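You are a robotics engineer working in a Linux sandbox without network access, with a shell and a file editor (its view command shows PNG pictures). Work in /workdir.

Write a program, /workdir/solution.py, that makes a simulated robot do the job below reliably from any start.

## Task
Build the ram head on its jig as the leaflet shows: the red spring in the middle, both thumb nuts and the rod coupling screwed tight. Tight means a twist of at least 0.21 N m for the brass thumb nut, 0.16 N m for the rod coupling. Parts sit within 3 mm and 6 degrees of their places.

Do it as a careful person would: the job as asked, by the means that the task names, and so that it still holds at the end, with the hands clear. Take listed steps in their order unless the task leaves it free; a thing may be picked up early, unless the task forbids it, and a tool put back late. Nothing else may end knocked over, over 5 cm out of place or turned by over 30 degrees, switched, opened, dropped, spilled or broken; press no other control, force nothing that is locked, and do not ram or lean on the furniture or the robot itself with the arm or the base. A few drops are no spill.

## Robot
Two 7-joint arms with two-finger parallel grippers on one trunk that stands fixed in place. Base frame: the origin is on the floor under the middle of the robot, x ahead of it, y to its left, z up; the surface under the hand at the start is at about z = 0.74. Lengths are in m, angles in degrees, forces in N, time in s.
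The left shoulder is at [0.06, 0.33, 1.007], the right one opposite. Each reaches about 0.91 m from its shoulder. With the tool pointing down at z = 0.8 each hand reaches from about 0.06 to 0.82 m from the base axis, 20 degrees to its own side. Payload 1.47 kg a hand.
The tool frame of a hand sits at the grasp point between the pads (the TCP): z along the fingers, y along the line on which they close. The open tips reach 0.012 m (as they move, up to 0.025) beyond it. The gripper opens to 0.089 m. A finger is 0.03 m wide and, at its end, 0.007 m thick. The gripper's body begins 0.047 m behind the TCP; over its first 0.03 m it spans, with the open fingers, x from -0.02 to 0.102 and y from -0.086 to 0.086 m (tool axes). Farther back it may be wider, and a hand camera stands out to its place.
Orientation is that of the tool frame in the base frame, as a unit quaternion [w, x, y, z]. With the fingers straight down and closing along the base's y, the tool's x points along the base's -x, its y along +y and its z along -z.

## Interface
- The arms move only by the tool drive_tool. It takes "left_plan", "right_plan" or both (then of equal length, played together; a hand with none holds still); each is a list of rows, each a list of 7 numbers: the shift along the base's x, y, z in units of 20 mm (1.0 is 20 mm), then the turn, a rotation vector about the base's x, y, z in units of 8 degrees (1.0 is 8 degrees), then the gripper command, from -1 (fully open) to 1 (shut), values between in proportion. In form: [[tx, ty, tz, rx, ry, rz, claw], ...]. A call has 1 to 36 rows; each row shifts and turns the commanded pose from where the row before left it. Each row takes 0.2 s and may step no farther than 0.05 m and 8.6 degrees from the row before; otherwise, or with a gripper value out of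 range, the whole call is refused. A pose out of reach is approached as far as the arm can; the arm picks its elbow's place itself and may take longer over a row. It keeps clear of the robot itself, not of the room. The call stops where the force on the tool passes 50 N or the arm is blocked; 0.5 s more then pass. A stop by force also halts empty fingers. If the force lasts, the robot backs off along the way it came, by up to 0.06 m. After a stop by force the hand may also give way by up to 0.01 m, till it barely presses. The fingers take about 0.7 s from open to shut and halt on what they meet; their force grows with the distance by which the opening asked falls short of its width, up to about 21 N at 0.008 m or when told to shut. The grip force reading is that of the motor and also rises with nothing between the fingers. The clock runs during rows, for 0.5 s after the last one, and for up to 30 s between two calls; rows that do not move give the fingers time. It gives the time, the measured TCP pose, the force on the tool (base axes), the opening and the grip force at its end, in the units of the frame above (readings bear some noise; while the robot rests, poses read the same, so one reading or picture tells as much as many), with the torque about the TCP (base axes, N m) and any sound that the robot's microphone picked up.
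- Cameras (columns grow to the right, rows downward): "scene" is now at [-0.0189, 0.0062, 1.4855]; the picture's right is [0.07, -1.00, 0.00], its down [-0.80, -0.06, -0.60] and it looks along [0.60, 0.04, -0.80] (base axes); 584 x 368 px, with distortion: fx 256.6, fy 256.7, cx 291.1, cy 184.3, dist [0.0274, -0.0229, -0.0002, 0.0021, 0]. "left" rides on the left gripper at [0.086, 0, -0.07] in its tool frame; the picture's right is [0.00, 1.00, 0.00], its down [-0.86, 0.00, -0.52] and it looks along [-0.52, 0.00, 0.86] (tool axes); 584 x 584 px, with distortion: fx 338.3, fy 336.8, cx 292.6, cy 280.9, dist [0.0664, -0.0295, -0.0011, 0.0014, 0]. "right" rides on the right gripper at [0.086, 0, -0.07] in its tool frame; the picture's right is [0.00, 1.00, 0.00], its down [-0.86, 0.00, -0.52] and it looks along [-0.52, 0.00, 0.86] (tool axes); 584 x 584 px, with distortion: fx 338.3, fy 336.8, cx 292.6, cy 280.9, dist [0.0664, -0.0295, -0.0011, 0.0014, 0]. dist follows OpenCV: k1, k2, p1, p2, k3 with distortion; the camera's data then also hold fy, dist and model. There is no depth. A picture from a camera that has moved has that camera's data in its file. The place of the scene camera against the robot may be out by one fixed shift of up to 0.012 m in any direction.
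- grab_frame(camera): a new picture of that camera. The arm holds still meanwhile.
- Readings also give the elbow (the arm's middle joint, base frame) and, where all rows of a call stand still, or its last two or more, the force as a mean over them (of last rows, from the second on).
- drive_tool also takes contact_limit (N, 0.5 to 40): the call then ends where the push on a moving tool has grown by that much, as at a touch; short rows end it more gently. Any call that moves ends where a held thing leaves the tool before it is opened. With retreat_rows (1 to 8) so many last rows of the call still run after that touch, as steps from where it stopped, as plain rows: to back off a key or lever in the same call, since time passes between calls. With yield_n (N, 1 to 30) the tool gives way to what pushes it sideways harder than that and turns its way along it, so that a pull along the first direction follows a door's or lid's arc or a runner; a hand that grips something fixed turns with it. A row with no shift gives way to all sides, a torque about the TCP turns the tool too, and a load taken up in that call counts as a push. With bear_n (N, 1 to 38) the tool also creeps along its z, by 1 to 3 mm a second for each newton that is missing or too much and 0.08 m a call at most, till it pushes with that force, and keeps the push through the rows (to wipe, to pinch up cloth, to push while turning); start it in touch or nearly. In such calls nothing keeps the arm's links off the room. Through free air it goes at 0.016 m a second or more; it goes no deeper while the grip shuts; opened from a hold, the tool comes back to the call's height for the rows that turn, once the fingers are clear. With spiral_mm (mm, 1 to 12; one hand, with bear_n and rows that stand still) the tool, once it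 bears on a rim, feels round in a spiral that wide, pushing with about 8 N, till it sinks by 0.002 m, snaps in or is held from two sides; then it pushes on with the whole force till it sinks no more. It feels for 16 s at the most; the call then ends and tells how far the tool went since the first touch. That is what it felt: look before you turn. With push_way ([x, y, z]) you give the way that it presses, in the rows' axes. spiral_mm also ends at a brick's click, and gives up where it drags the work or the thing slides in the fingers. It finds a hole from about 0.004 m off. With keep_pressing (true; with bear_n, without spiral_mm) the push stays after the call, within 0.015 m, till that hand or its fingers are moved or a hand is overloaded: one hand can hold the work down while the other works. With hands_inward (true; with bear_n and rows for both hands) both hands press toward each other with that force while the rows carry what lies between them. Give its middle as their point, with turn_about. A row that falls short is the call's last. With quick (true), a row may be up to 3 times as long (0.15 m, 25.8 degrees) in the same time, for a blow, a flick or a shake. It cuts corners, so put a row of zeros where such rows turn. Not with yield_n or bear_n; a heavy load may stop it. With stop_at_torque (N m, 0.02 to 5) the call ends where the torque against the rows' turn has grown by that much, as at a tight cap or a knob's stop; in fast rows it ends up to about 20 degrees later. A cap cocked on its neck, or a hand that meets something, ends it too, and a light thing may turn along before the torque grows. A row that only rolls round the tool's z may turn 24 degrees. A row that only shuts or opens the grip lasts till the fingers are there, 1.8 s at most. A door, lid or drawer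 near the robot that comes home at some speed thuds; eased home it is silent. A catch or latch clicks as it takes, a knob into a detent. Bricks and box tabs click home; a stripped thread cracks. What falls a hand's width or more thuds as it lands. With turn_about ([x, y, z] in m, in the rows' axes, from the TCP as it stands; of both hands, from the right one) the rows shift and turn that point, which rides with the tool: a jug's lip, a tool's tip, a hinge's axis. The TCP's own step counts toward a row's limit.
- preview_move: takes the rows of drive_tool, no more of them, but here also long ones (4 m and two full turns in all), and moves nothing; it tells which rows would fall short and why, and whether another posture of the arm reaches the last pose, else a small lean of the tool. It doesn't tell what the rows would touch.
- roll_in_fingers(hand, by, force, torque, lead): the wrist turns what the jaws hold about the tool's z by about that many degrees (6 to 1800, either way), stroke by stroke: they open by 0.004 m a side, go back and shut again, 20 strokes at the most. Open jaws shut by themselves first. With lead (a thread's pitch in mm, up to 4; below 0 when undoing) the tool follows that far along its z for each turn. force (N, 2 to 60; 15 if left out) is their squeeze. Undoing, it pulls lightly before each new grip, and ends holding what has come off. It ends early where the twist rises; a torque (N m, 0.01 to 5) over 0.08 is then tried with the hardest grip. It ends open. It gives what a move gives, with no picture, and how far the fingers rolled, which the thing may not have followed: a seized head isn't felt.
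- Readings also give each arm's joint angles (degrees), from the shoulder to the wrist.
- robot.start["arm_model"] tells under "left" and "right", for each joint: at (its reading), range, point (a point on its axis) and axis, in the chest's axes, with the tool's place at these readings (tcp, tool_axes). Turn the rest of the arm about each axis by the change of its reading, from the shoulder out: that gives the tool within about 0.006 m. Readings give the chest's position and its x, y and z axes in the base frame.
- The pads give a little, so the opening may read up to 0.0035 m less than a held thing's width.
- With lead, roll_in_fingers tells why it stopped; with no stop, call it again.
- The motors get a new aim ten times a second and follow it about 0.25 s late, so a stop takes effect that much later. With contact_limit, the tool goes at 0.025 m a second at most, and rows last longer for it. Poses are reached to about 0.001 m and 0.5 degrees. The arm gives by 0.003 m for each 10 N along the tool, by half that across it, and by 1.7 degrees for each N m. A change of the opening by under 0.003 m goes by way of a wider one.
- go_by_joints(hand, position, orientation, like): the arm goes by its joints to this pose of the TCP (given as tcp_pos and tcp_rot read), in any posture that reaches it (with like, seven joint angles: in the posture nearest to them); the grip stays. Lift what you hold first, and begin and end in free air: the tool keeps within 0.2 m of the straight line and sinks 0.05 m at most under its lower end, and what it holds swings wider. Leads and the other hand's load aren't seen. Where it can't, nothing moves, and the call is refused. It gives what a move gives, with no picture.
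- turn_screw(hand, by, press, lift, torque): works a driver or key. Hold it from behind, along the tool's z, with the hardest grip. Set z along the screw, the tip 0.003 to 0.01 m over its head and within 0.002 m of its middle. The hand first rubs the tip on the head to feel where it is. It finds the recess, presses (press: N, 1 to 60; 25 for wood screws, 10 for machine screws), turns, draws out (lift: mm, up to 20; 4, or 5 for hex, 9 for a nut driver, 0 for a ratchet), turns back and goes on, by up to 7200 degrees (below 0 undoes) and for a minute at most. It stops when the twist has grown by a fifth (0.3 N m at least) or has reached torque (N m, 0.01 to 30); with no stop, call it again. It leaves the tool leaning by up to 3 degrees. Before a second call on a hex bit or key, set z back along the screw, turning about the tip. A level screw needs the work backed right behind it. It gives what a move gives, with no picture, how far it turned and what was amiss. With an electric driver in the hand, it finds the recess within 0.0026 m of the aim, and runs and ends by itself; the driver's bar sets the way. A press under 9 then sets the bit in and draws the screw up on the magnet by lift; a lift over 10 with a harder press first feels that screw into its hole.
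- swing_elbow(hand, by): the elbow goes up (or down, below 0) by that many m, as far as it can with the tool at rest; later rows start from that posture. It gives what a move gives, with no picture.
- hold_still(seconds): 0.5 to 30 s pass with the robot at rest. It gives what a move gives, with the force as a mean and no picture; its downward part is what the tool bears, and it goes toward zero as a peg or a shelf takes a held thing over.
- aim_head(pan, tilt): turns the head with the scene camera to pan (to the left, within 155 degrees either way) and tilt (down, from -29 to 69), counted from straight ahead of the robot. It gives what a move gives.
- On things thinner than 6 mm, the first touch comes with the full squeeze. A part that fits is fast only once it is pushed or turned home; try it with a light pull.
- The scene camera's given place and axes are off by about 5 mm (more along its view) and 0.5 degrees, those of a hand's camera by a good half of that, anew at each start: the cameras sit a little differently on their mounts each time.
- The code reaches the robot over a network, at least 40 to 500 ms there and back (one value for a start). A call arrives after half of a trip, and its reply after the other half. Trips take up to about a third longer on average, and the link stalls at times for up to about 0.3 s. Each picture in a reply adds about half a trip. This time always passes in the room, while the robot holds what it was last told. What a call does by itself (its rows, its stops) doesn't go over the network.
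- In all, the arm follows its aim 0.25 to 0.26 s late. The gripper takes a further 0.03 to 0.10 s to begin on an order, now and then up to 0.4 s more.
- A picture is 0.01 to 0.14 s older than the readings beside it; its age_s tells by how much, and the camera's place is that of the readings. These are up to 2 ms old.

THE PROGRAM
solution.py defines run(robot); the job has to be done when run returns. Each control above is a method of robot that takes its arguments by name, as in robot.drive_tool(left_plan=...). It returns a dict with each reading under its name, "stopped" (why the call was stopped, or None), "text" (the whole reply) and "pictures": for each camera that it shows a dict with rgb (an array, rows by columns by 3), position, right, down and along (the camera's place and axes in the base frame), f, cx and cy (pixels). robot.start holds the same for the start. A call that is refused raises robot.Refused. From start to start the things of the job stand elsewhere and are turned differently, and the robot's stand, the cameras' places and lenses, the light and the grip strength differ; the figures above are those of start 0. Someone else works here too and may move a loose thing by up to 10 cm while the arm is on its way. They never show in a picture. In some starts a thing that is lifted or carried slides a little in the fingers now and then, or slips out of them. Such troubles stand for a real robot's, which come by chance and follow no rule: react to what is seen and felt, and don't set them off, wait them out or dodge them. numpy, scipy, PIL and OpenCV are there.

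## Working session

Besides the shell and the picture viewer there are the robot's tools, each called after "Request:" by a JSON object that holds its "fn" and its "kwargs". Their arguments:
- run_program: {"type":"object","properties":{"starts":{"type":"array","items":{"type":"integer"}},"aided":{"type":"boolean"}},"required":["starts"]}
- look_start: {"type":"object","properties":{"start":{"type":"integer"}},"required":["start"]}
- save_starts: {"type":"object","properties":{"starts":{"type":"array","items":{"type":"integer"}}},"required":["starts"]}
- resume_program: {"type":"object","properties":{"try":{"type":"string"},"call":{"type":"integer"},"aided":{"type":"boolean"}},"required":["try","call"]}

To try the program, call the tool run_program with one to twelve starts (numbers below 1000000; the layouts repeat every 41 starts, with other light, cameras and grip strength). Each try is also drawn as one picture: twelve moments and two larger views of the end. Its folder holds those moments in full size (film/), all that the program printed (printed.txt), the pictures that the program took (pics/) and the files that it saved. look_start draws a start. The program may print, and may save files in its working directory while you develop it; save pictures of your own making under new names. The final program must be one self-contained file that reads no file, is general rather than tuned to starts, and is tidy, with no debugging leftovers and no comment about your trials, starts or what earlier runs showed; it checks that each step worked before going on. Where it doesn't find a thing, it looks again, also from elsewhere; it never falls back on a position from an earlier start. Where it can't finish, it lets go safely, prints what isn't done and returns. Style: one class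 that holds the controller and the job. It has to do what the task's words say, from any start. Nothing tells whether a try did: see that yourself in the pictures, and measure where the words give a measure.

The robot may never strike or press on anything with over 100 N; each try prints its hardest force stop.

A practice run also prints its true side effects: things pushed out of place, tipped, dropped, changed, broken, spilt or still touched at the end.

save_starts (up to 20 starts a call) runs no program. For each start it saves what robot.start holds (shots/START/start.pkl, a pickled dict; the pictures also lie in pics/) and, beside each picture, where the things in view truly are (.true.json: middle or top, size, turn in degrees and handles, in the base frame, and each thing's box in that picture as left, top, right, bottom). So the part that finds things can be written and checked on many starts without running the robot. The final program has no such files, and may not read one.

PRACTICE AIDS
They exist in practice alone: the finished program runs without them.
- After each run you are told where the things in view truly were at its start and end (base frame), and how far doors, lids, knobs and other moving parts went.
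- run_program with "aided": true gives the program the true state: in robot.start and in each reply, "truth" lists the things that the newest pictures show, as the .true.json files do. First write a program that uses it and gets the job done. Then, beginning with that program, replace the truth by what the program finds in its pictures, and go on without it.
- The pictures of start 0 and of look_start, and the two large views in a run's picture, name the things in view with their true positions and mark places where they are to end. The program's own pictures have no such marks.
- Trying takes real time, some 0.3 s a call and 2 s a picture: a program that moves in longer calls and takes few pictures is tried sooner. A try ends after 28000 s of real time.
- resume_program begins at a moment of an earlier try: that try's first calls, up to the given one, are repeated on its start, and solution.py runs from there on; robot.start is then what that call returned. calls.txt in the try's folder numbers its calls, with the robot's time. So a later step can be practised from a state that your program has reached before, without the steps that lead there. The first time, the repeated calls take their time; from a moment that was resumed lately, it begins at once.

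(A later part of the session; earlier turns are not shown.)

Request:
{"fn": "run_program", "kwargs": {"starts": [0]}}

```text
start 0: the program ran to its end; ended at 151 s after 107 calls; force stops 0; side effects: none; picture: runs/004_start0/film.png
truly, at the start (base frame, m): ram punch middle [0.378, 0.167, 0.77], turned 39.0 degrees; red spring middle [0.48, -0.247, 0.752], turned -73.0 degrees; ram punch middle [0.76, 0.34, 0.77], turned -134.0 degrees; yellow spring middle [0.419, -0.339, 0.752], turned -77.0 degrees; ram punch middle [0.35, 0.078, 0.77], turned -73.0 degrees; yellow spring middle [0.62, -0.168, 0.752], turned -89.0 degrees; ram punch middle [0.573, -0.152, 0.77], turned -156.0 degrees; yellow spring middle [0.501, -0.153, 0.752], turned -85.0 degrees; ram punch middle [0.45, 0.39, 0.77], turned -47.0 degrees; yellow spring middle [0.492, -0.323, 0.752], turned -111.0 degrees; ram punch middle [0.488, -0.004, 0.77], turned 3.0 degrees; yellow spring middle [0.489, -0.098, 0.752], turned -97.0 degrees; ram punch middle [0.65, 0.424, 0.77], turned -135.0 degrees; yellow spring middle [0.562, -0.273, 0.752], turned 54.0 degrees; ram back plate middle [0.732, 0.213, 0.76], turned -179.0 degrees; spacer sleeve middle [0.553, -0.44, 0.758], turned -83.0 degrees
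truly, at the end (base frame, m): ram punch middle [0.378, 0.167, 0.77], turned 39.0 degrees; red spring middle [0.48, -0.247, 0.752], turned -73.0 degrees; ram punch middle [0.76, 0.34, 0.77], turned -134.0 degrees; yellow spring middle [0.419, -0.339, 0.752], turned -77.0 degrees; ram punch middle [0.35, 0.078, 0.77], turned -73.0 degrees; yellow spring middle [0.62, -0.168, 0.752], turned -89.0 degrees; ram punch middle [0.573, -0.152, 0.77], turned -156.0 degrees; yellow spring middle [0.501, -0.153, 0.752], turned -85.0 degrees; ram punch middle [0.45, 0.39, 0.77], turned -47.0 degrees; yellow spring middle [0.492, -0.323, 0.752], turned -111.0 degrees; ram punch middle [0.488, -0.004, 0.77], turned 3.0 degrees; yellow spring middle [0.489, -0.098, 0.752], turned -97.0 degrees; ram punch middle [0.65, 0.424, 0.77], turned -135.0 degrees; yellow spring middle [0.562, -0.273, 0.752], turned 54.0 degrees; ram back plate middle [0.732, 0.213, 0.76], turned -179.0 degrees; spacer sleeve middle [0.553, -0.44, 0.758], turned -83.0 degrees
, 63.1, 31.8, 84.7, -161.2] t 73.1
left to [ 0.625  -0.03    0.9014] err [-0.9 -0.5 -0.3] ang [0.23 0.11 0.  ] [56.9, 53.2, -46.1, 61.0, 35.9, 78.8, -163.0] t 76.7
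left to [ 0.6244 -0.0286  0.9014] err [ 0.1 -3.2 -1.3] ang [-0.17 -0.19  0.03] [59.5, 55.3, -52.1, 61.2, 41.3, 80.0, -120.1] t 81.1
left to [ 0.623  -0.028   0.9014] err [0.2 0.  1.2] ang [-0.16  0.    0.16] [61.5, 57.2, -57.8, 61.4, 46.0, 82.2, -76.9] t 84.8
left to [ 0.6012 -0.0082  0.8971] err [-0.4  0.1 -0.2] ang [0.12 0.02 0.05] [81.4, 49.1, -68.4, 94.2, 59.4, 60.3, -46.9] t 88.5
left to [ 0.569  -0.0104  0.8855] err [ 0.9 -0.4 -0.7] ang [-0.02 -0.13 -0.03] [101.3, 51.1, -74.3, 113.7, 72.8, 35.8, -29.4] t 92.5
left to [ 0.5623 -0.0079  0.9651] err [-1.3 -0.7  0.3] ang [-0.02 -0.13 -0.03] [108.3, 47.4, -86.2, 112.9, 62.5, 43.6, -23.1] t 96.1
left to [ 0.623  -0.0448  0.9377] err [ 1.2  2.1 -0.8] ang [ 0.16 -0.    0.  ] [56.9, 57.2, -54.7, 51.1, 43.2, 88.0, -72.5] t 100.6
left to [ 0.5319 -0.03    0.9305] err [-1.8 -0.5  0.3] ang [ 0.07  0.04 -0.34] [101.0, 29.4, -65.5, 113.0, 17.1, 35.4, -149.6] t 105.5
left to [0.7257 0.2119 0.8795] err [-0.5 -0.4 -1.4] ang [ 0.1   0.12 -0.02] [32.0, 54.4, -41.5, 60.5, 33.6, 76.0, -174.5] t 110.3
left to [0.7298 0.207  0.8795] err [ 1.4 -0.2  2.5] ang [0.09 0.07 0.05] [33.6, 58.4, -48.6, 56.1, 40.4, 79.9, -115.5] t 115.2
left to [0.7144 0.2339 0.8768] err [-0.   0.2  0.3] ang [ 0.11 -0.01  0.24] [44.3, 49.9, -57.3, 83.8, 58.4, 65.2, -74.1] t 119.3
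left to [0.6728 0.213  0.8654] err [0.5 0.3 0.9] ang [-0.06 -0.27  0.22] [73.2, 49.4, -67.9, 111.8, 73.6, 32.3, -33.8] t 123.2
left to [0.4312 0.39   0.8451] err [0.7 3.8 0.9] ang [-0.11 -0.34 -0.11] [88.7, 36.5, -99.6, 142.8, 46.4, 54.3, -44.6] t 127.3
left to [0.45   0.4088 0.8451] err [-2.5 -3.2 -0.9] ang [ 0.    0.   -0.16] [89.6, 14.2, -100.4, 141.8, 20.7, 42.8, -116.7] t 132.2
left to [0.4677 0.3964 0.8451] err [ 0.  -0.4 -0.7] ang [ 0.11  0.02 -0.19] [89.8, -2.3, -99.0, 138.8, -3.6, 40.8, -166.6] t 136.6
left to [0.3931 0.3693 0.8847] err [-0.1  0.4  1.5] ang [ 0.23 -0.43  0.1 ] [25.0, -40.3, -36.8, 167.9, -58.1, 32.5, -123.0] t 140.1
left to [0.42 0.22 1.  ] err [ 0.1 -1.4 -1.5] ang [-0.07 -0.25  0.04] [54.0, -23.1, -32.1, 130.8, -12.9, 69.3, -131.4] t 143.6
right to [ 0.5 -0.1  1. ] err [ 3.2  1.8 -1. ] ang [0.   0.   0.08] [60.8, 5.7, -34.7, 106.0, 3.4, 69.4, -65.1] t 145.8
left to [0.5  0.1  1.05] err [-16.3  24.4  -7.3] ang [ 6.73  9.35 19.85] [131.4, -115.7, -46.2, 125.9, -81.3, 97.5, -175.2] t 150.1
```

```bash
cd /workdir; ls runs; cat runs/004_start0/printed.txt
```

```text
002_start1
003_start0
004_start0
left to [0.35 0.4  1.05] err [-1.2 -0.5  0.1] ang [ 0.14 -0.08 -0.09] [52.2, -55.5, -40.8, 132.6, -32.8, 94.3, -126.7] t 1.8
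right to [ 0.5914 -0.03    0.974 ] err [0.7 0.2 0.3] ang [0.   0.   0.11] [28.7, 28.1, 1.0, 77.9, -0.5, 74.0, -150.3] t 4.7
right to [ 0.625  -0.03    0.9014] err [0.5 1.8 0.7] ang [0.   0.11 0.11] [27.1, 37.4, 1.4, 75.1, -0.9, 67.7, -151.5] t 8.5
right to [ 0.6244 -0.0314  0.9014] err [-1.  -1.9 -0.1] ang [ 0.04  0.11 -0.03] [33.2, 36.5, -7.7, 77.0, 5.1, 66.9, -110.0] t 12.2
right to [ 0.623  -0.032   0.9014] err [-0.4 -0.4 -0.1] ang [-0.16  0.16 -0.16] [38.0, 37.1, -14.4, 76.7, 9.2, 67.5, -67.0] t 16.1
right to [ 0.6012 -0.0518  0.8971] err [-0.7 -0.6  0.3] ang [ 0.3  -0.05 -0.13] [45.6, 22.2, -21.8, 105.9, 20.4, 40.4, -32.6] t 19.8
right to [ 0.569  -0.0496  0.8855] err [-0.5  0.4 -0.8] ang [-0.05  0.   -0.23] [64.3, 16.1, -33.9, 127.7, 11.4, 9.7, 3.3] t 23.1
right to [ 0.5623 -0.0521  0.9651] err [ 1.8 -0.2 -1. ] ang [-0.19 -0.05 -0.13] [72.6, 5.4, -43.4, 124.9, -4.2, 21.7, 13.8] t 26.1
right to [ 0.623  -0.0152  0.9377] err [-0.4 -0.1  2.7] ang [-0.08  0.08 -0.  ] [44.7, 39.3, -24.4, 68.8, 15.7, 75.2, -68.8] t 30.6
right to [ 0.5319 -0.03    0.9305] err [-0.7  0.8  1.2] ang [-0.05 -0.07  0.22] [55.4, 7.8, -20.1, 121.7, -22.2, 32.4, -127.3] t 35.6
right to [ 0.4518 -0.03    0.9046] err [ 2.1 -1.2  1.3] ang [ 0.26  0.08 -0.02] [63.3, -2.0, -19.6, 139.7, -79.2, 30.2, -68.7] t 38.7
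right to [ 0.45 -0.2   1.  ] err [-1.9  0.6 -2.1] ang [ 0.31 -0.37  0.24] [68.2, -18.7, -44.5, 125.1, -13.8, 68.6, -139.9] t 42.4
right to [ 0.5937 -0.2989  0.8795] err [-0.8 -0.2  1.9] ang [-0.3   0.49 -0.1 ] [32.9, 20.4, -32.5, 108.8, 12.8, 54.9, -175.4] t 44.5
right to [ 0.5968 -0.2945  0.8795] err [ 1.1  1.  -0.9] ang [-0.14  0.21 -0.16] [39.3, 23.4, -39.6, 107.6, 17.8, 55.5, -128.0] t 48.4
right to [ 0.6032 -0.2945  0.8795] err [ 0.6 -0.5  0.4] ang [-0.14 -0.21  0.  ] [46.4, 27.4, -48.8, 106.2, 24.2, 57.1, -72.6] t 52.4
right to [ 0.5617 -0.3     0.8739] err [-0.   0.3  0.8] ang [ 0.44  0.19 -0.5 ] [79.2, 14.4, -74.1, 135.6, 30.1, 23.0, -17.5] t 56.6
right to [ 0.6753 -0.35    0.8156] err [-0.7  1.5 -1.8] ang [ 0.14 -0.02 -0.08] [33.2, 33.7, -32.4, 114.6, 67.0, 13.5, -52.9] t 60.0
right to [ 0.6761 -0.1895  0.8156] err [ 1.4 -2.8  1.7] ang [-0.18 -0.15  0.04] [47.7, 36.2, -33.1, 111.6, 59.7, 13.0, -41.2] t 64.1
right to [ 0.45 -0.35  1.  ] err [-1.4  0.9 -1.4] ang [-0.16 -0.32  0.32] [50.1, -25.3, -45.6, 128.4, -19.1, 70.6, -76.5] t 69.6
left to [ 0.5914 -0.03    0.974 ] err [2.7 4.  0.2] ang [0.46 0.34 0.11] [60.8, 45.0, -48.4, 63.1, 31.8, 84.7, -161.2] t 73.1
left to [ 0.625  -0.03    0.9014] err [-0.9 -0.5 -0.3] ang [0.23 0.11 0.  ] [56.9, 53.2, -46.1, 61.0, 35.9, 78.8, -163.0] t 76.7
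left to [ 0.6244 -0.0286  0.9014] err [ 0.1 -3.2 -1.3] ang [-0.17 -0.19  0.03] [59.5, 55.3, -52.1, 61.2, 41.3, 80.0, -120.1] t 81.1
left to [ 0.623  -0.028   0.9014] err [0.2 0.  1.2] ang [-0.16  0.    0.16] [61.5, 57.2, -57.8, 61.4, 46.0, 82.2, -76.9] t 84.8
left to [ 0.6012 -0.0082  0.8971] err [-0.4  0.1 -0.2] ang [0.12 0.02 0.05] [81.4, 49.1, -68.4, 94.2, 59.4, 60.3, -46.9] t 88.5
left to [ 0.569  -0.0104  0.8855] err [ 0.9 -0.4 -0.7] ang [-0.02 -0.13 -0.03] [101.3, 51.1, -74.3, 113.7, 72.8, 35.8, -29.4] t 92.5
left to [ 0.5623 -0.0079  0.9651] err [-1.3 -0.7  0.3] ang [-0.02 -0.13 -0.03] [108.3, 47.4, -86.2, 112.9, 62.5, 43.6, -23.1] t 96.1
left to [ 0.623  -0.0448  0.9377] err [ 1.2  2.1 -0.8] ang [ 0.16 -0.    0.  ] [56.9, 57.2, -54.7, 51.1, 43.2, 88.0, -72.5] t 100.6
left to [ 0.5319 -0.03    0.9305] err [-1.8 -0.5  0.3] ang [ 0.07  0.04 -0.34] [101.0, 29.4, -65.5, 113.0, 17.1, 35.4, -149.6] t 105.5
left to [0.7257 0.2119 0.8795] err [-0.5 -0.4 -1.4] ang [ 0.1   0.12 -0.02] [32.0, 54.4, -41.5, 60.5, 33.6, 76.0, -174.5] t 110.3
left to [0.7298 0.207  0.8795] err [ 1.4 -0.2  2.5] ang [0.09 0.07 0.05] [33.6, 58.4, -48.6, 56.1, 40.4, 79.9, -115.5] t 115.2
left to [0.7144 0.2339 0.8768] err [-0.   0.2  0.3] ang [ 0.11 -0.01  0.24] [44.3, 49.9, -57.3, 83.8, 58.4, 65.2, -74.1] t 119.3
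left to [0.6728 0.213  0.8654] err [0.5 0.3 0.9] ang [-0.06 -0.27  0.22] [73.2, 49.4, -67.9, 111.8, 73.6, 32.3, -33.8] t 123.2
left to [0.4312 0.39   0.8451] err [0.7 3.8 0.9] ang [-0.11 -0.34 -0.11] [88.7, 36.5, -99.6, 142.8, 46.4, 54.3, -44.6] t 127.3
left to [0.45   0.4088 0.8451] err [-2.5 -3.2 -0.9] ang [ 0.    0.   -0.16] [89.6, 14.2, -100.4, 141.8, 20.7, 42.8, -116.7] t 132.2
left to [0.4677 0.3964 0.8451] err [ 0.  -0.4 -0.7] ang [ 0.11  0.02 -0.19] [89.8, -2.3, -99.0, 138.8, -3.6, 40.8, -166.6] t 136.6
left to [0.3931 0.3693 0.8847] err [-0.1  0.4  1.5] ang [ 0.23 -0.43  0.1 ] [25.0, -40.3, -36.8, 167.9, -58.1, 32.5, -123.0] t 140.1
left to [0.42 0.22 1.  ] err [ 0.1 -1.4 -1.5] ang [-0.07 -0.25  0.04] [54.0, -23.1, -32.1, 130.8, -12.9, 69.3, -131.4] t 143.6
right to [ 0.5 -0.1  1. ] err [ 3.2  1.8 -1. ] ang [0.   0.   0.08] [60.8, 5.7, -34.7, 106.0, 3.4, 69.4, -65.1] t 145.8
left to [0.5  0.1  1.05] err [-16.3  24.4  -7.3] ang [ 6.73  9.35 19.85] [131.4, -115.7, -46.2, 125.9, -81.3, 97.5, -175.2] t 150.1
```

```bash
cd /workdir; cat > dev/util.py <<'EOF'
import numpy as np, cv2, pickle, glob, os
from scipy.spatial.transform import Rotation as Rot
def load(run):
    out=[]
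    for f in sorted(glob.glob('/workdir/runs/%s*/pic_*.pkl'%run)):
        d=pickle.load(open(f,'rb')); d['name']=os.path.basename(f)[4:-4]; out.append(d)
    return out
def montage(ims, cols, path, scale=1.0, labels=None):
    ims=[cv2.resize(np.ascontiguousarray(i),None,fx=scale,fy=scale,interpolation=cv2.INTER_AREA if scale<1 else cv2.INTER_CUBIC) for i in ims]
    h=max(i.shape[0] for i in ims); w=max(i.shape[1] for i in ims)
    rows=(len(ims)+cols-1)//cols
    M=np.zeros((rows*h,cols*w,3),np.uint8)
    for k,i in enumerate(ims):
        if i.ndim==2: i=cv2.cvtColor(i,cv2.COLOR_GRAY2RGB)
        i=i.copy()
        cv2.putText(i,str(labels[k] if labels is not None else k),(3,16),0,0.55,(255,255,0),2)
        M[k//cols*h:k//cols*h+i.shape[0],k%cols*w:k%cols*w+i.shape[1]]=i
    cv2.imwrite(path,M[:,:,::-1])
EOF
python3 - <<'EOF'
import sys; sys.path.insert(0,'/workdir/dev')
from util import *
D=load('004')
montage([d['pic']['rgb'] for d in D[:16]],4,'/workdir/pics/m1.png',0.66,[d['name'] for d in D[:16]])
montage([d['pic']['rgb'] for d in D[22:]],4,'/workdir/pics/m2.png',0.66,[d['name'] for d in D[22:]])
for d in D[:4]:
    r=d['read']; p=d['pic']
    q=r['right_tcp_rot']; R=Rot.from_quat([*q[1:],q[0]]).as_matrix()
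    print(r['right_tcp_pos'], q, R.T@(p['position']-np.array(r['right_tcp_pos'])), R.T@p['right'], R.T@p['along'], p['age_s'])
EOF
```

```text
Traceback (most recent call last):
  File "<stdin>", line 8, in <module>
KeyError: 'right_tcp_rot'
```

View /workdir/pics/m1.png

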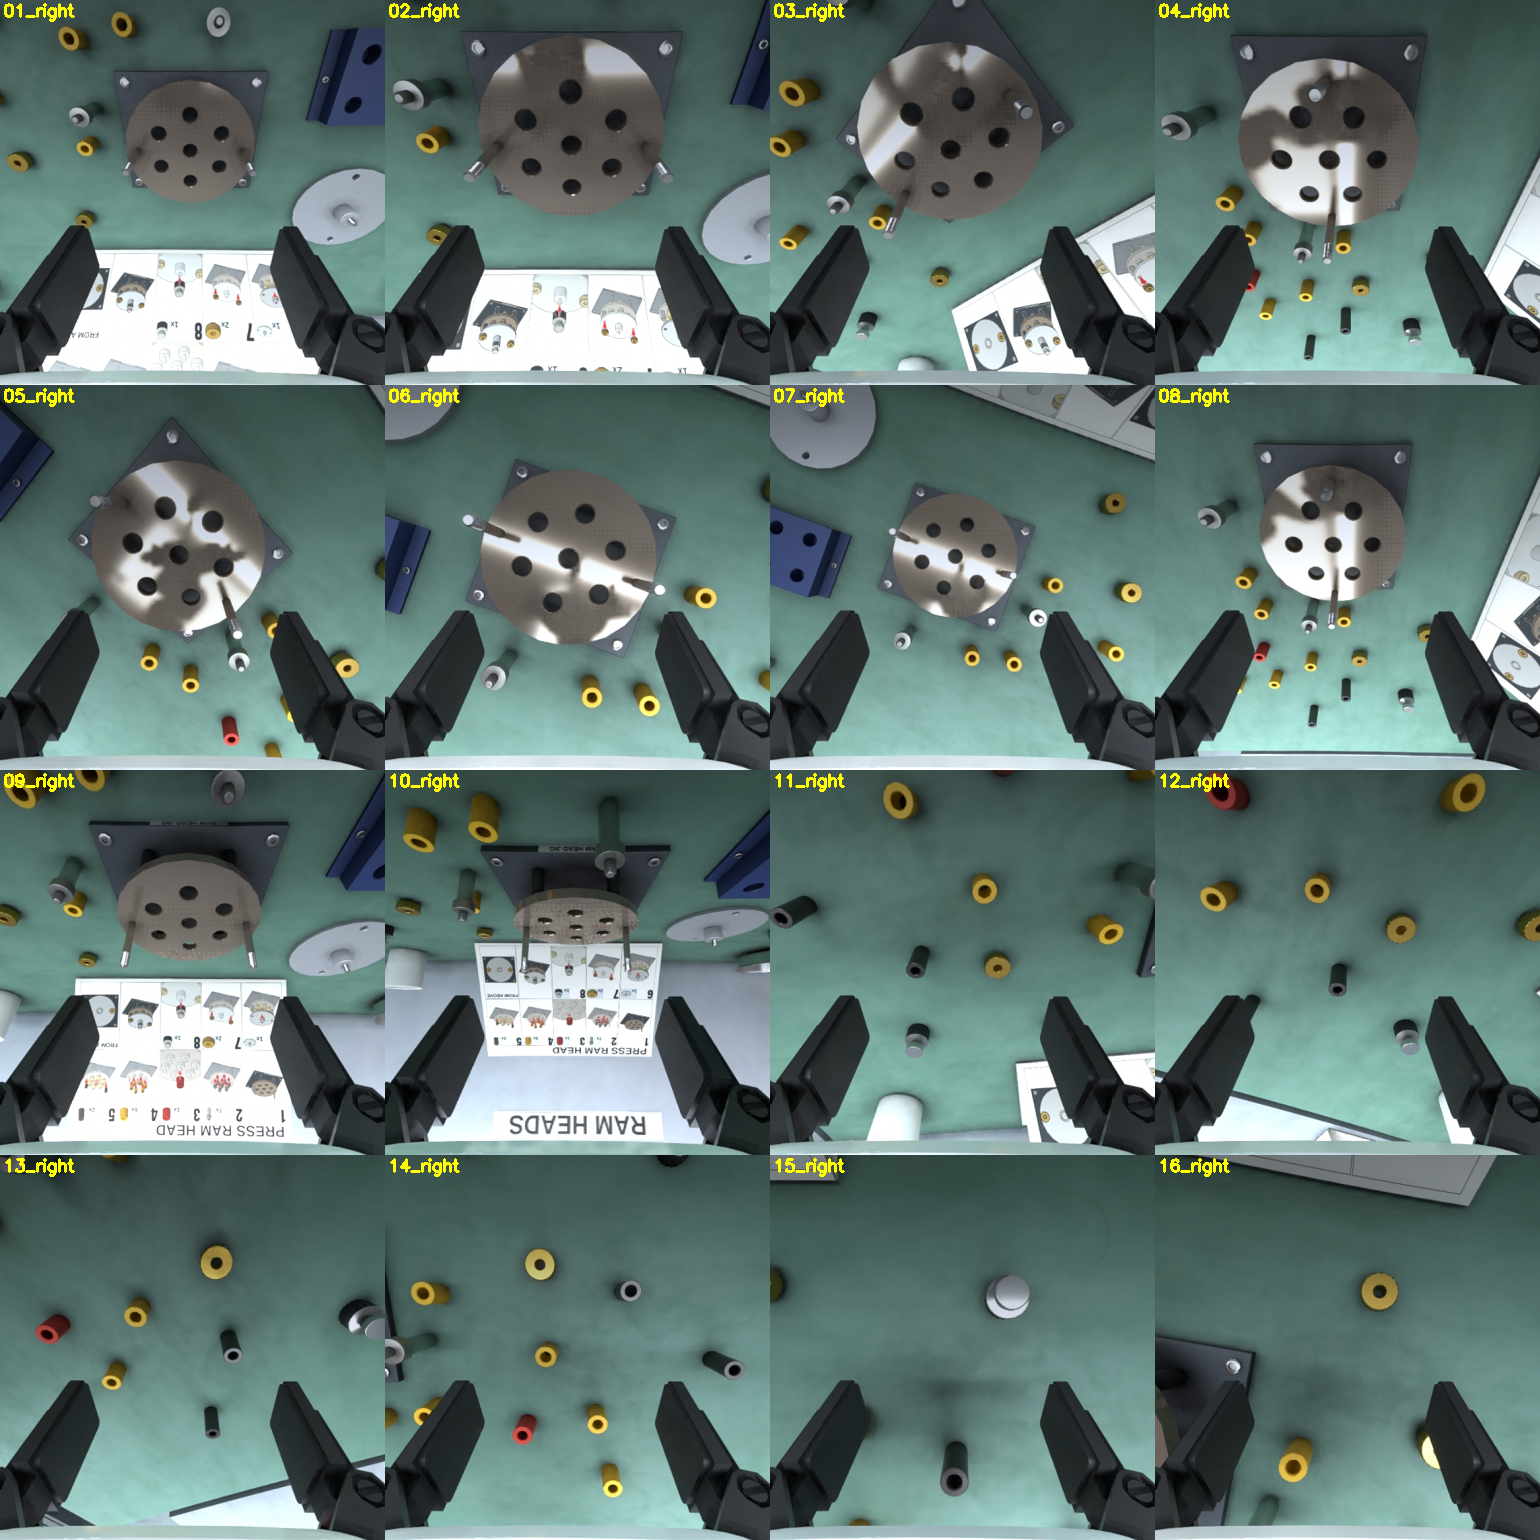

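View /workdir/pics/m2.png

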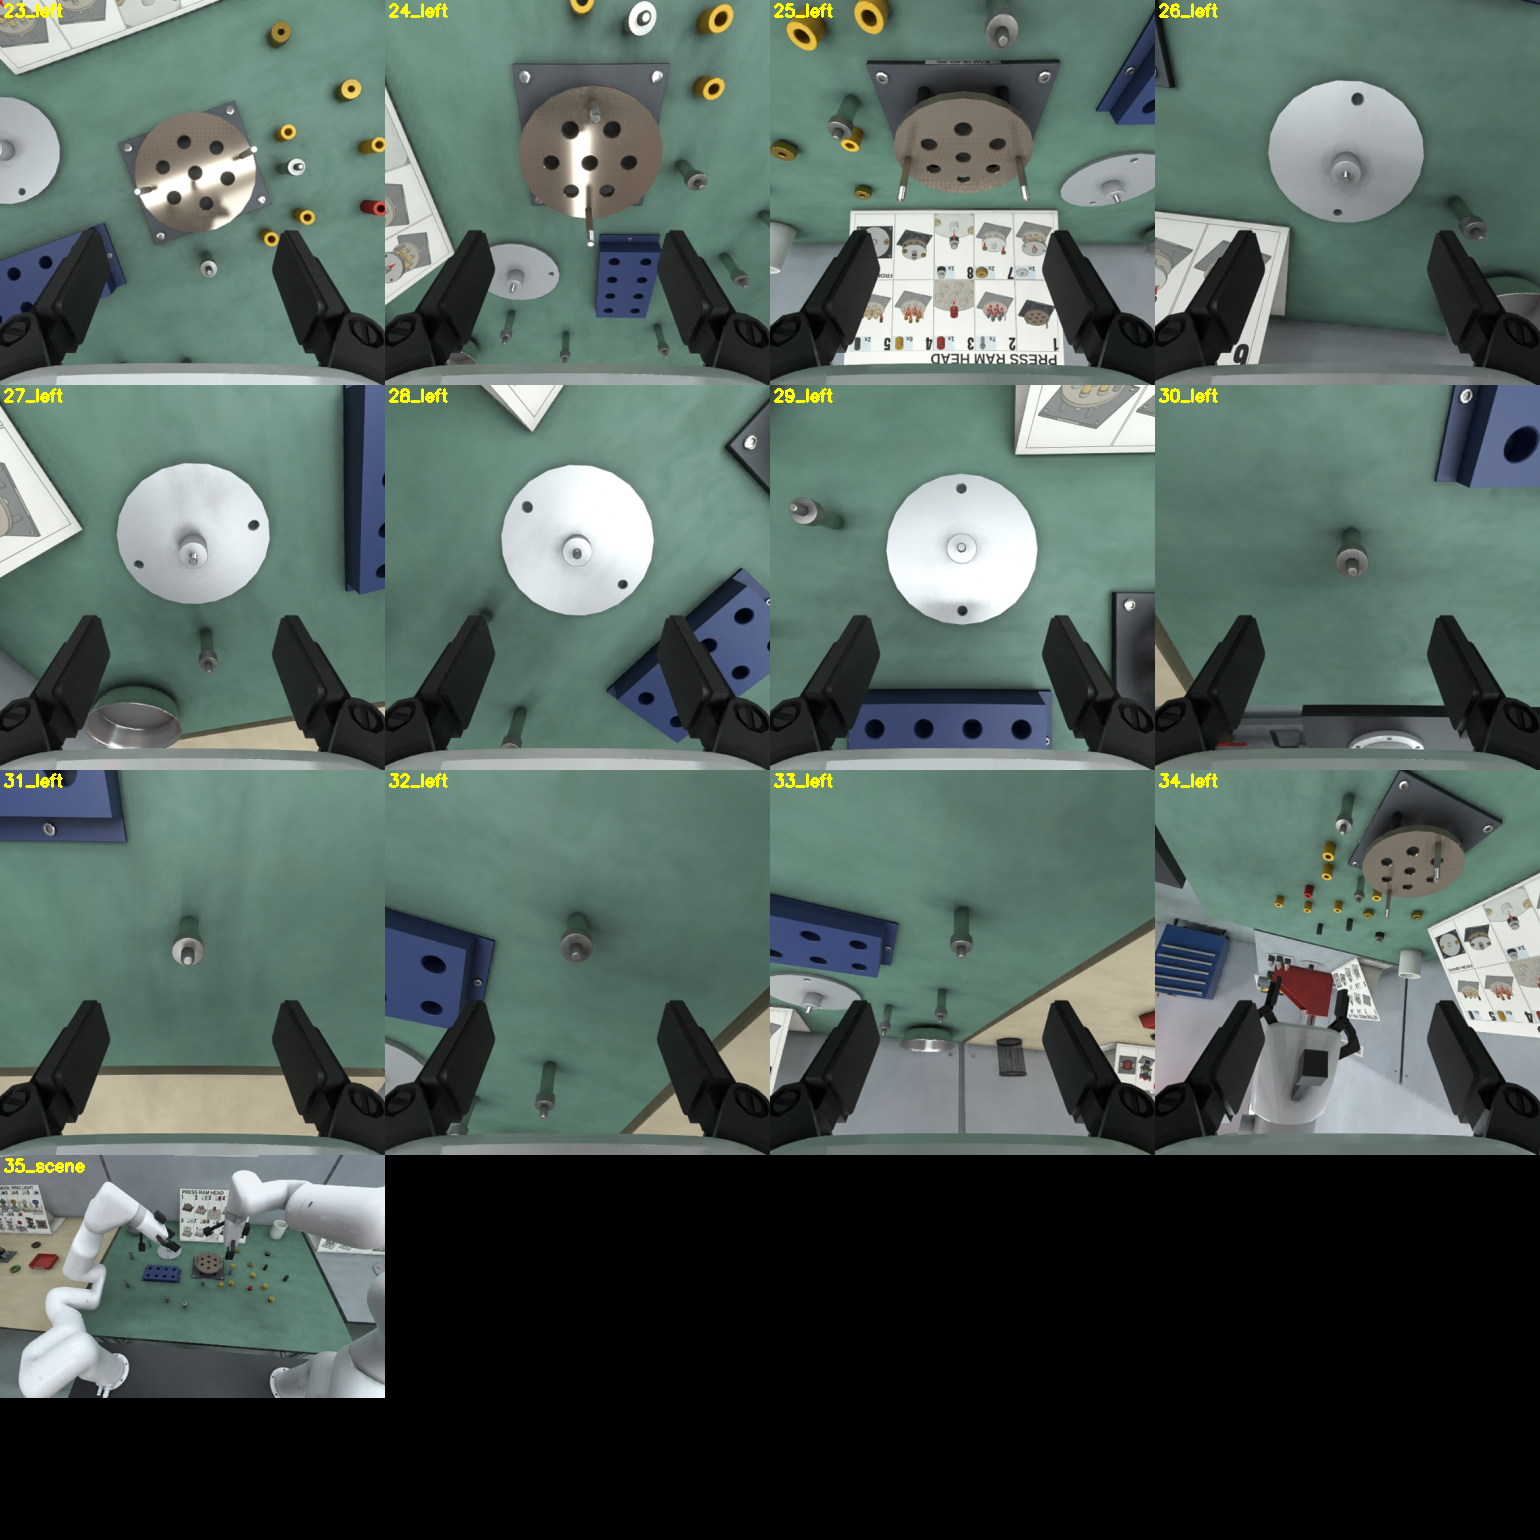

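```bash
cd /workdir; cat > dev/vis0.py <<'EOF'
import numpy as np, cv2
from scipy.spatial.transform import Rotation as Rot
from scipy.ndimage import map_coordinates
from scipy.optimize import least_squares
class Cam:
    def __init__(s, pic, corr=None):
        s.pic=pic
        R=np.array([pic['right'],pic['down'],pic['along']],float).T
        u,_,vt=np.linalg.svd(R); s.R0=u@vt
        s.p0=np.array(pic['position'],float)
        s.set(np.zeros(6) if corr is None else corr)
        s.f=np.array([pic['f'],pic.get('fy',pic['f'])]); s.c=np.array([pic['cx'],pic['cy']]); s.k=np.array(pic['dist'],float)
        s.img=pic['rgb'].astype(np.float32)
    def set(s,c):
        s.p=s.p0+s.R0@c[:3]; s.R=s.R0@Rot.from_rotvec(c[3:6]).as_matrix()
        s.df=c[6] if len(c)>6 else 0
    def proj(s,P):
        Q=(np.asarray(P)-s.p)@s.R
        x=Q[...,0]/Q[...,2]; y=Q[...,1]/Q[...,2]; r2=x*x+y*y; k=s.k
        g=1+k[0]*r2+k[1]*r2*r2
        return np.stack([x*g+2*k[2]*x*y+k[3]*(r2+2*x*x), y*g+k[2]*(r2+2*y*y)+2*k[3]*x*y],-1)*s.f*(1+s.df)+s.c
    def ray(s,uv):
        uv=np.asarray(uv,float).reshape(-1,1,2)
        K=np.array([[s.f[0]*(1+s.df),0,s.c[0]],[0,s.f[1]*(1+s.df),s.c[1]],[0,0,1]])
        n=cv2.undistortPointsIter(uv,K,s.k,None,None,(3,30,1e-9)).reshape(-1,2)
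        d=np.c_[n,np.ones(len(n))]@s.R.T
        return d/np.linalg.norm(d,axis=1,keepdims=True)
    def onz(s,uv,z):
        d=s.ray(uv); return s.p+d*((z-s.p[2])/d[:,2:3])
    def ortho(s,cx,cy,z,half,res):
        a=np.arange(-half,half+1e-9,res)
        X,Y=np.meshgrid(cx-a,cy-a,indexing='ij')
        uv=s.proj(np.stack([X,Y,np.full_like(X,z)],-1)).astype(np.float32)
        return cv2.remap(s.pic['rgb'],uv[...,0],uv[...,1],cv2.INTER_CUBIC)
    def sample(s,uv):
        return np.stack([map_coordinates(s.img[...,c],[uv[...,1],uv[...,0]],order=1,mode='nearest') for c in range(3)],-1)
EOF
python3 - <<'EOF'
import sys; sys.path.insert(0,'/workdir/dev')
from util import *; from vis0 import *
D=load('004')
print(D[0]['read'])
# hole centres by hand-free blob detection
obs=[]
for i in [0,1,2,3,4,5,6,7,16,17,18,19,20,21,22,23]:
    c=Cam(D[i]['pic'])
    o=c.ortho(0.623,-0.03,0.79,0.07,0.0005)
    obs.append(o)
montage(obs,6,'/workdir/pics/m1.png',0.85)
EOF
```

```text
{'stopped': None, 'text': 'taken', 'taken': ''}
```

View /workdir/pics/m1.png

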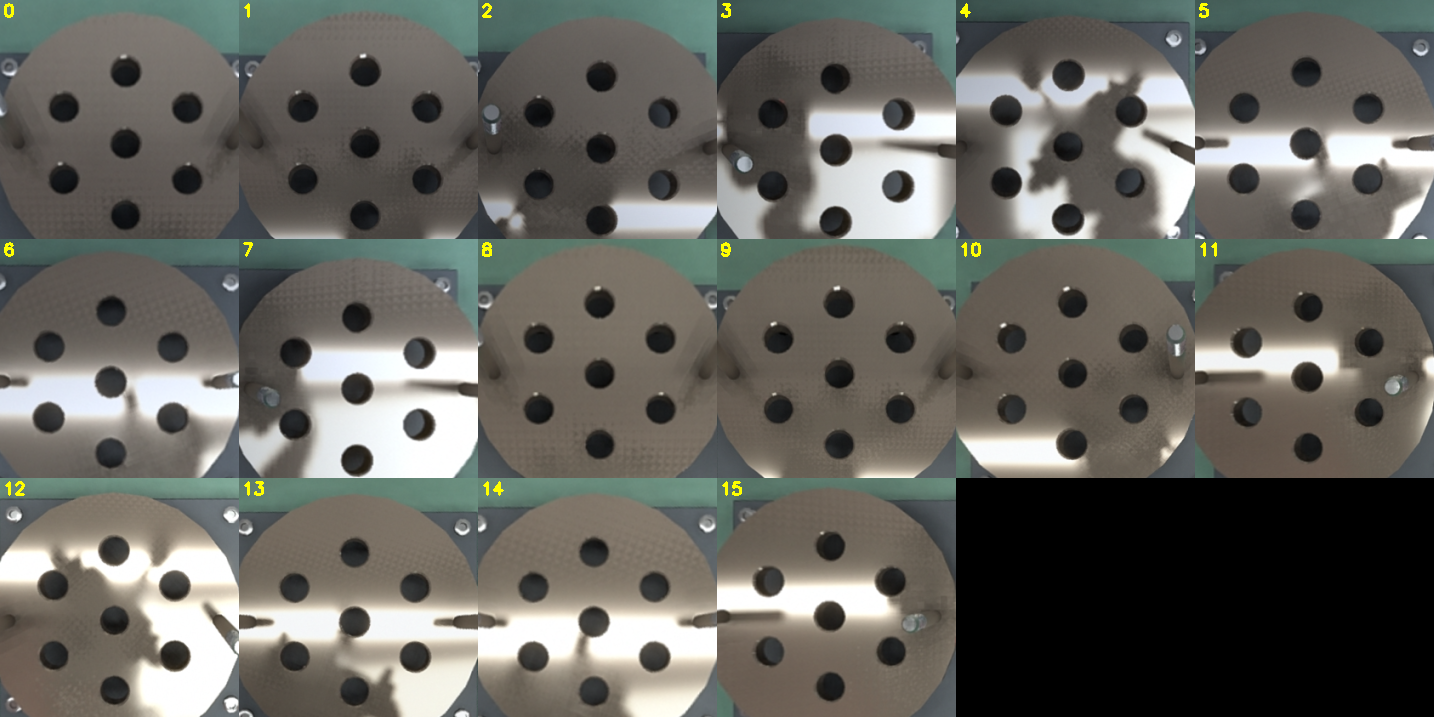

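```bash
cd /workdir; cat >> dev/vis0.py <<'EOF'
def circ_edges(c, ctr, r, span, sign, n=48):
    """edge points (pixels) of a horizontal circle; sign +1: brighter outside"""
    a=np.linspace(0,2*np.pi,n,endpoint=False); u=np.c_[np.cos(a),np.sin(a),0*a]
    t=np.linspace(-span,span,41)
    P=np.array(ctr)+u[:,None]*(r+t)[None,:,None]
    I=c.sample(c.proj(P))
    from scipy.ndimage import gaussian_filter1d
    G=gaussian_filter1d(I,1.5,axis=1,order=1)
    g=G.mean(-1)*sign if sign else np.linalg.norm(G,axis=-1)
    k=np.clip(g.argmax(1),1,39); i=np.arange(n)
    den=g[i,k-1]-2*g[i,k]+g[i,k+1]
    off=np.clip(0.5*(g[i,k-1]-g[i,k+1])/np.where(abs(den)<1e-9,-1e-9,den),-1,1)
    rr=r+t[k]+off*(t[1]-t[0])
    return np.array(ctr)+u*rr[:,None], g[i,k]
def fit_circle(c, ctr, r, span, sign, free=True):
    ctr=np.array(ctr,float)
    for sp in (span,span*0.6,0.0012):
        P,g=circ_edges(c,ctr,r,sp,sign)
        f=lambda x:(np.hypot(P[:,0]-x[0],P[:,1]-x[1])-(x[2] if free else r))*1000
        s=least_squares(f,[ctr[0],ctr[1],r],loss='cauchy',f_scale=0.15,x_scale=1e-3)
        ctr[:2]=s.x[:2]
        if free: r=s.x[2]
    return ctr,r,np.median(abs(s.fun))
EOF
cat > dev/ba.py <<'EOF'
import sys; sys.path.insert(0,'/workdir/dev')
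from util import *; from vis0 import *
np.set_printoptions(suppress=True,precision=4,linewidth=150)
D=load('004')
idx=[0,1,2,3,4,5,6,7,16,17,18,19,20,21,22,23]
cams=[Cam(D[i]['pic']) for i in idx]
def holes(j): 
    a=j[3]+np.arange(6)*np.pi/3
    return np.r_[[j[:3]],np.c_[j[0]+j[4]*np.cos(a),j[1]+j[4]*np.sin(a),np.full(6,j[2])]]
j=np.array([0.608,-0.034,0.79,0,0.0415])
x=np.r_[j,np.zeros(14)]
for it in range(3):
    uv=[];rs=[]
    for k,c in enumerate(cams):
        c.set(x[5:12] if k<8 else x[12:19])
        H=holes(x[:5])
        if it==0:
            o=c.ortho(0.608,-0.034,0.79,0.07,0.0005).mean(-1).astype(np.float32)
            o=np.log(o+10); T=np.zeros((221,221),np.float32)
            for h in holes(j)-j[:3]: cv2.circle(T,(int(110-h[1]*2000),int(110-h[0]*2000)),17,-1,-1)
            m=cv2.matchTemplate(o,T,cv2.TM_CCOEFF_NORMED); a,b=np.unravel_index(m.argmax(),m.shape)
            H=H+[(30-a)*0.0005,(30-b)*0.0005,0]
        fits=[fit_circle(c,h,0.0088,0.003 if it==0 else 0.0015,1) for h in H]
        uv.append(c.proj(np.array([f[0] for f in fits]))); rs.append([f[1] for f in fits])
    def res(x):
        out=[]
        for k,c in enumerate(cams):
            cc=(x[5:12] if k<8 else x[12:19]).copy()
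            if not FOC: cc[6]=0
            c.set(cc); out.append((c.proj(holes(x[:5]))-uv[k]).ravel())
        return np.concatenate(out+[x[[11,18]]*10])
    FOC=int(sys.argv[1])
    s=least_squares(res,x,loss='soft_l1',f_scale=0.3,x_scale=1e-3); x=s.x
    print(x[:5],'\n',x[5:12],'\n',x[12:],np.median(rs)); r=s.fun[:-2].reshape(16,7,2); print('rms',np.sqrt((r**2).mean()),np.median(abs(r)))
print(r.mean(1).T)
np.save('/workdir/dev/ba0.npy',x)
EOF
python3 dev/ba.py 1 | tail -7;  python3 dev/ba.py 0 | tail -7
```

```text
rms 0.5498085321531258 0.3635851958696463
[ 0.6093 -0.0296  0.7923 -0.0186  0.0425] 
 [ 0.0046  0.0013  0.     -0.0021 -0.0027  0.0146 -0.0157] 
 [ 0.0027 -0.0028 -0.0058 -0.0065 -0.006   0.0209 -0.0233] 0.008813517831902751
rms 0.5498889768256834 0.363414446939629
[[-0.5146 -0.6306 -0.1334  0.1142  0.2366  0.3739  0.4919  0.0567  0.0573  0.0713 -0.0447  0.2644 -0.0918 -0.6729 -0.304   0.3976]
 [ 0.4794  0.3936  0.5586 -0.3831 -0.2653 -0.8187 -0.5555 -0.1155 -0.2422 -0.4317 -0.659   0.2352  0.9439  0.3265  0.2176  0.0534]]
rms 0.5531465975587602 0.3619673923533071
[ 0.6096 -0.0296  0.7922 -0.0191  0.0417] 
 [ 0.0046  0.0012  0.0008 -0.0004 -0.003   0.0152 -0.    ] 
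 [ 0.0028 -0.0025 -0.0067 -0.0032 -0.0069  0.021   0.    ] 0.008614994473559262
rms 0.5509157178849359 0.35872764148530223
[[-0.5112 -0.7369 -0.0917  0.0881  0.2293  0.3727  0.4959  0.0871  0.0092  0.0301 -0.0099  0.2652 -0.1201 -0.6879 -0.2545  0.4614]
 [ 0.4774  0.3671  0.5555 -0.3974 -0.2633 -0.8625 -0.5632 -0.1284 -0.2749 -0.3981 -0.5477  0.2198  0.9361  0.3245  0.2646  0.0384]]
```

```bash
cd /workdir; cat > dev/ba2.py <<'EOF'
import sys, json; sys.path.insert(0,'/workdir/dev')
from util import *; from vis0 import *
np.set_printoptions(suppress=True,precision=4,linewidth=170)
D=load('004')[:33]
cams=[Cam(d['pic']) for d in D]; side=[0 if 'right' in d['name'] else 1 for d in D]
th=json.load(open('/workdir/shots/0/pics/000_scene.true.json'))['things']
pts=[];rad=[];sg=[]
for t in th:
    if 'spring' in t['name']: pts.append([*t['centre'][:2],0.765]); rad.append(0.005); sg.append(1)
ns=len(pts)
for k in range(7):
    a=k*np.pi/3; r=0.0415*(k<6)
    pts.append([0.6096+r*np.cos(a),-0.0296+r*np.sin(a),0.792]); rad.append(0.0086); sg.append(1)
pts+= [[0.732+0.062,0.214,0.746],[0.732-0.062,0.212,0.746]]; rad+=[0.0047]*2; sg+=[1,1]
pts=np.array(pts); P0=pts.copy()
x=np.r_[np.load('/workdir/dev/ba0.npy')[5:],pts.ravel()]; x[5]=x[12]=0; x[1]=0;x[8]=0
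for it in range(4):
    obs=[]
    P=x[14:].reshape(-1,3)
    for k,c in enumerate(cams):
        c.set(x[side[k]*7:side[k]*7+7])
        for i,p in enumerate(P):
            u=c.proj(p); d=p-c.p
            if not(25<u[0]<560 and 25<u[1]<540) or (u[1]>320 and (u[0]<190 or u[0]>400)) or -d[2]/np.linalg.norm(d)<0.65 or np.linalg.norm(d)>0.33: continue
            q,r,m=fit_circle(c,p,rad[i],0.003 if it<2 else 0.0015,sg[i])
            if m<0.2 and abs(r-rad[i])<0.0007: obs.append((k,i,c.proj(q),r))
    def res(x):
        P=x[14:].reshape(-1,3)
        for k,c in enumerate(cams): c.set(x[side[k]*7:side[k]*7+7])
        return np.r_[np.concatenate([cams[k].proj(P[i])-u for k,i,u,r in obs]),x[[6,13]]*FOC,(P-P0).ravel()]
    FOC=float(sys.argv[1])
    s=least_squares(res,x,loss='soft_l1',f_scale=0.3,x_scale=1e-3); x=s.x
    r=s.fun[:2*len(obs)].reshape(-1,2)
    print(len(obs),x[:7],x[7:14],np.sqrt((r**2).mean()))
P=x[14:].reshape(-1,3)
print(np.c_[P,(P-P0)*1000,[np.median([o[3] for o in obs if o[1]==i]) for i in range(len(P))]])
ks=np.array([o[0] for o in obs])
for k in range(len(cams)):
    if (ks==k).any(): print(k,(ks==k).sum(),r[ks==k].mean(0),r[ks==k].std(0),D[k]['pic']['age_s'])
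np.save('/workdir/dev/ba1.npy',x)
EOF
python3 dev/ba2.py 1; python3 dev/ba2.py 10000 | head -20
```

```text
143 [ 0.005   0.0011  0.0017  0.0003 -0.0029 -0.0039  0.0027] [ 0.0029 -0.0029 -0.0041 -0.0037 -0.0054  0.0034 -0.0026] 0.44181933612022173
154 [ 0.0049  0.0012  0.0017  0.0008 -0.0028 -0.0039  0.0024] [ 0.0029 -0.0027 -0.0043 -0.0031 -0.0054  0.0033 -0.0018] 0.4576097192312084
156 [ 0.005   0.0012  0.0016  0.0007 -0.0028 -0.0039  0.0026] [ 0.0028 -0.0028 -0.0041 -0.0038 -0.0051  0.0035 -0.0032] 0.4536995218726483
154 [ 0.0049  0.0012  0.0016  0.0007 -0.0027 -0.0039  0.0027] [ 0.0029 -0.0028 -0.0042 -0.0036 -0.0054  0.0034 -0.0026] 0.451873912210045
[[ 0.4793 -0.2473  0.7655 -0.6976 -0.3312  0.4945  0.005 ]
 [ 0.4188 -0.3389  0.7652 -0.2101  0.0714  0.1932  0.005 ]
 [ 0.6192 -0.1678  0.7653 -0.8094  0.1636  0.3249  0.0051]
 [ 0.5004 -0.1527  0.7653 -0.5768  0.2885  0.2579  0.0051]
 [ 0.4918 -0.3224  0.7656 -0.195   0.5923  0.6406  0.0051]
 [ 0.4883 -0.0972  0.7653 -0.72    0.8421  0.273   0.005 ]
 [ 0.5611 -0.2728  0.7658 -0.8505  0.1704  0.7902  0.0052]
 [ 0.6512 -0.0299  0.7914  0.1046 -0.3202 -0.5623  0.0085]
 [ 0.6304  0.0061  0.7923  0.0048 -0.2795  0.2937  0.0086]
 [ 0.589   0.0062  0.792   0.1512 -0.1893 -0.0248  0.0085]
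 [ 0.5683 -0.0297  0.7921  0.1712 -0.0649  0.1307  0.0085]
 [ 0.5889 -0.0656  0.792   0.047  -0.072   0.046   0.0085]
 [ 0.6302 -0.0657  0.7922 -0.1588 -0.1275  0.2416  0.0086]
 [ 0.6097 -0.0297  0.7922  0.0976 -0.0563  0.2147  0.0084]
 [ 0.794   0.213   0.7476  0.0344 -1.0411  1.5578  0.0048]
 [ 0.671   0.2117  0.7501  0.9602 -0.2771  4.1383  0.0052]]
0 9 [-0.2366  0.4239] [0.1437 0.2074] 0.05
1 8 [-0.6481  0.162 ] [0.1563 0.1899] 0.03
2 7 [-0.0657  0.5393] [0.161  0.2844] 0.048
3 6 [ 0.1334 -0.2403] [0.176  0.3482] 0.056
4 8 [ 0.1477 -0.2479] [0.3223 0.4569] 0.048
5 7 [ 0.2721 -0.7868] [0.4894 0.6347] 0.048
6 9 [ 0.6378 -0.419 ] [0.2626 0.3785] 0.044
7 8 [ 0.2523 -0.1317] [0.3509 0.245 ] 0.048
8 5 [-0.2834  0.0266] [0.0807 0.2174] 0.047
10 3 [-0.0328 -0.0865] [0.0583 0.0701] 0.041
11 4 [ 0.2434 -0.0984] [0.2689 0.1063] 0.035
12 2 [0.1551 0.5122] [0.0117 0.0581] 0.04
13 5 [0.0082 0.0481] [0.0512 0.2481] 0.054
15 1 [-0.2265  0.0658] [0. 0.] 0.025
16 9 [ 0.0574 -0.3701] [0.0965 0.2269] 0.044
17 8 [ 0.0996 -0.4212] [0.2248 0.2547] 0.048
18 8 [ 0.0164 -0.4285] [0.4987 0.2664] 0.03
19 7 [0.3739 0.2694] [0.2331 0.3276] 0.032
20 7 [-0.352   0.6953] [0.2503 0.3132] 0.024
21 6 [-0.6286  0.428 ] [0.2903 0.4607] 0.053
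22 7 [-0.2366  0.2812] [0.2065 0.2584] 0.034
23 9 [0.4263 0.0668] [0.284  0.2882] 0.047
24 6 [ 0.0081 -0.0313] [0.3395 0.3282] 0.033
25 1 [-0.2669 -0.0341] [0. 0.] 0.051
26 1 [-0.0197  0.0288] [0. 0.] 0.041
27 1 [-0.1762  0.0317] [0. 0.] 0.029
28 2 [-0.0307  0.0603] [0.1648 0.0343] 0.054
143 [ 0.0049  0.0012  0.0022  0.0006 -0.0027 -0.004   0.    ] [ 0.0029 -0.0028 -0.0046 -0.0032 -0.0052  0.0033 -0.    ] 0.44174965999496196
155 [ 0.0049  0.0013  0.0021  0.0011 -0.0026 -0.0039  0.    ] [ 0.0029 -0.0027 -0.0047 -0.003  -0.0054  0.0033 -0.    ] 0.4572829441927297
154 [ 0.0049  0.0013  0.0021  0.0011 -0.0025 -0.004   0.    ] [ 0.0028 -0.0027 -0.0047 -0.0031 -0.0049  0.0035 -0.    ] 0.45182349205623273
153 [ 0.0049  0.0013  0.0021  0.0011 -0.0025 -0.0039  0.    ] [ 0.0028 -0.0027 -0.0047 -0.0031 -0.0052  0.0033 -0.    ] 0.44872149690622865
[[ 0.4794 -0.2474  0.7657 -0.6004 -0.365   0.6623  0.005 ]
 [ 0.4188 -0.339   0.7652 -0.233   0.0481  0.2198  0.005 ]
 [ 0.6192 -0.1679  0.7653 -0.7985  0.1348  0.3299  0.0051]
 [ 0.5004 -0.1527  0.7653 -0.5916  0.2521  0.2731  0.0051]
 [ 0.4919 -0.3224  0.7658 -0.1384  0.6039  0.7537  0.0051]
 [ 0.4882 -0.0972  0.7653 -0.7645  0.8139  0.2524  0.005 ]
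 [ 0.5611 -0.2728  0.7658 -0.853   0.165   0.8435  0.0052]
 [ 0.6512 -0.0299  0.7914  0.1041 -0.3105 -0.56    0.0085]
 [ 0.6304  0.0061  0.7923  0.0019 -0.2653  0.3376  0.0085]
 [ 0.589   0.0061  0.792   0.1783 -0.2024 -0.0366  0.0085]
 [ 0.5683 -0.0296  0.7921  0.1615 -0.0424  0.0857  0.0084]
 [ 0.5889 -0.0656  0.7921  0.0473 -0.0765  0.0526  0.0085]
 [ 0.6302 -0.0657  0.7922 -0.1537 -0.1204  0.242   0.0086]
 [ 0.6097 -0.0297  0.7922  0.0952 -0.0536  0.2164  0.0084]
 [ 0.794   0.213   0.7475  0.0229 -1.0248  1.5251  0.0048]
 [ 0.671   0.2117  0.7502  0.9858 -0.2879  4.1665  0.0052]]
```

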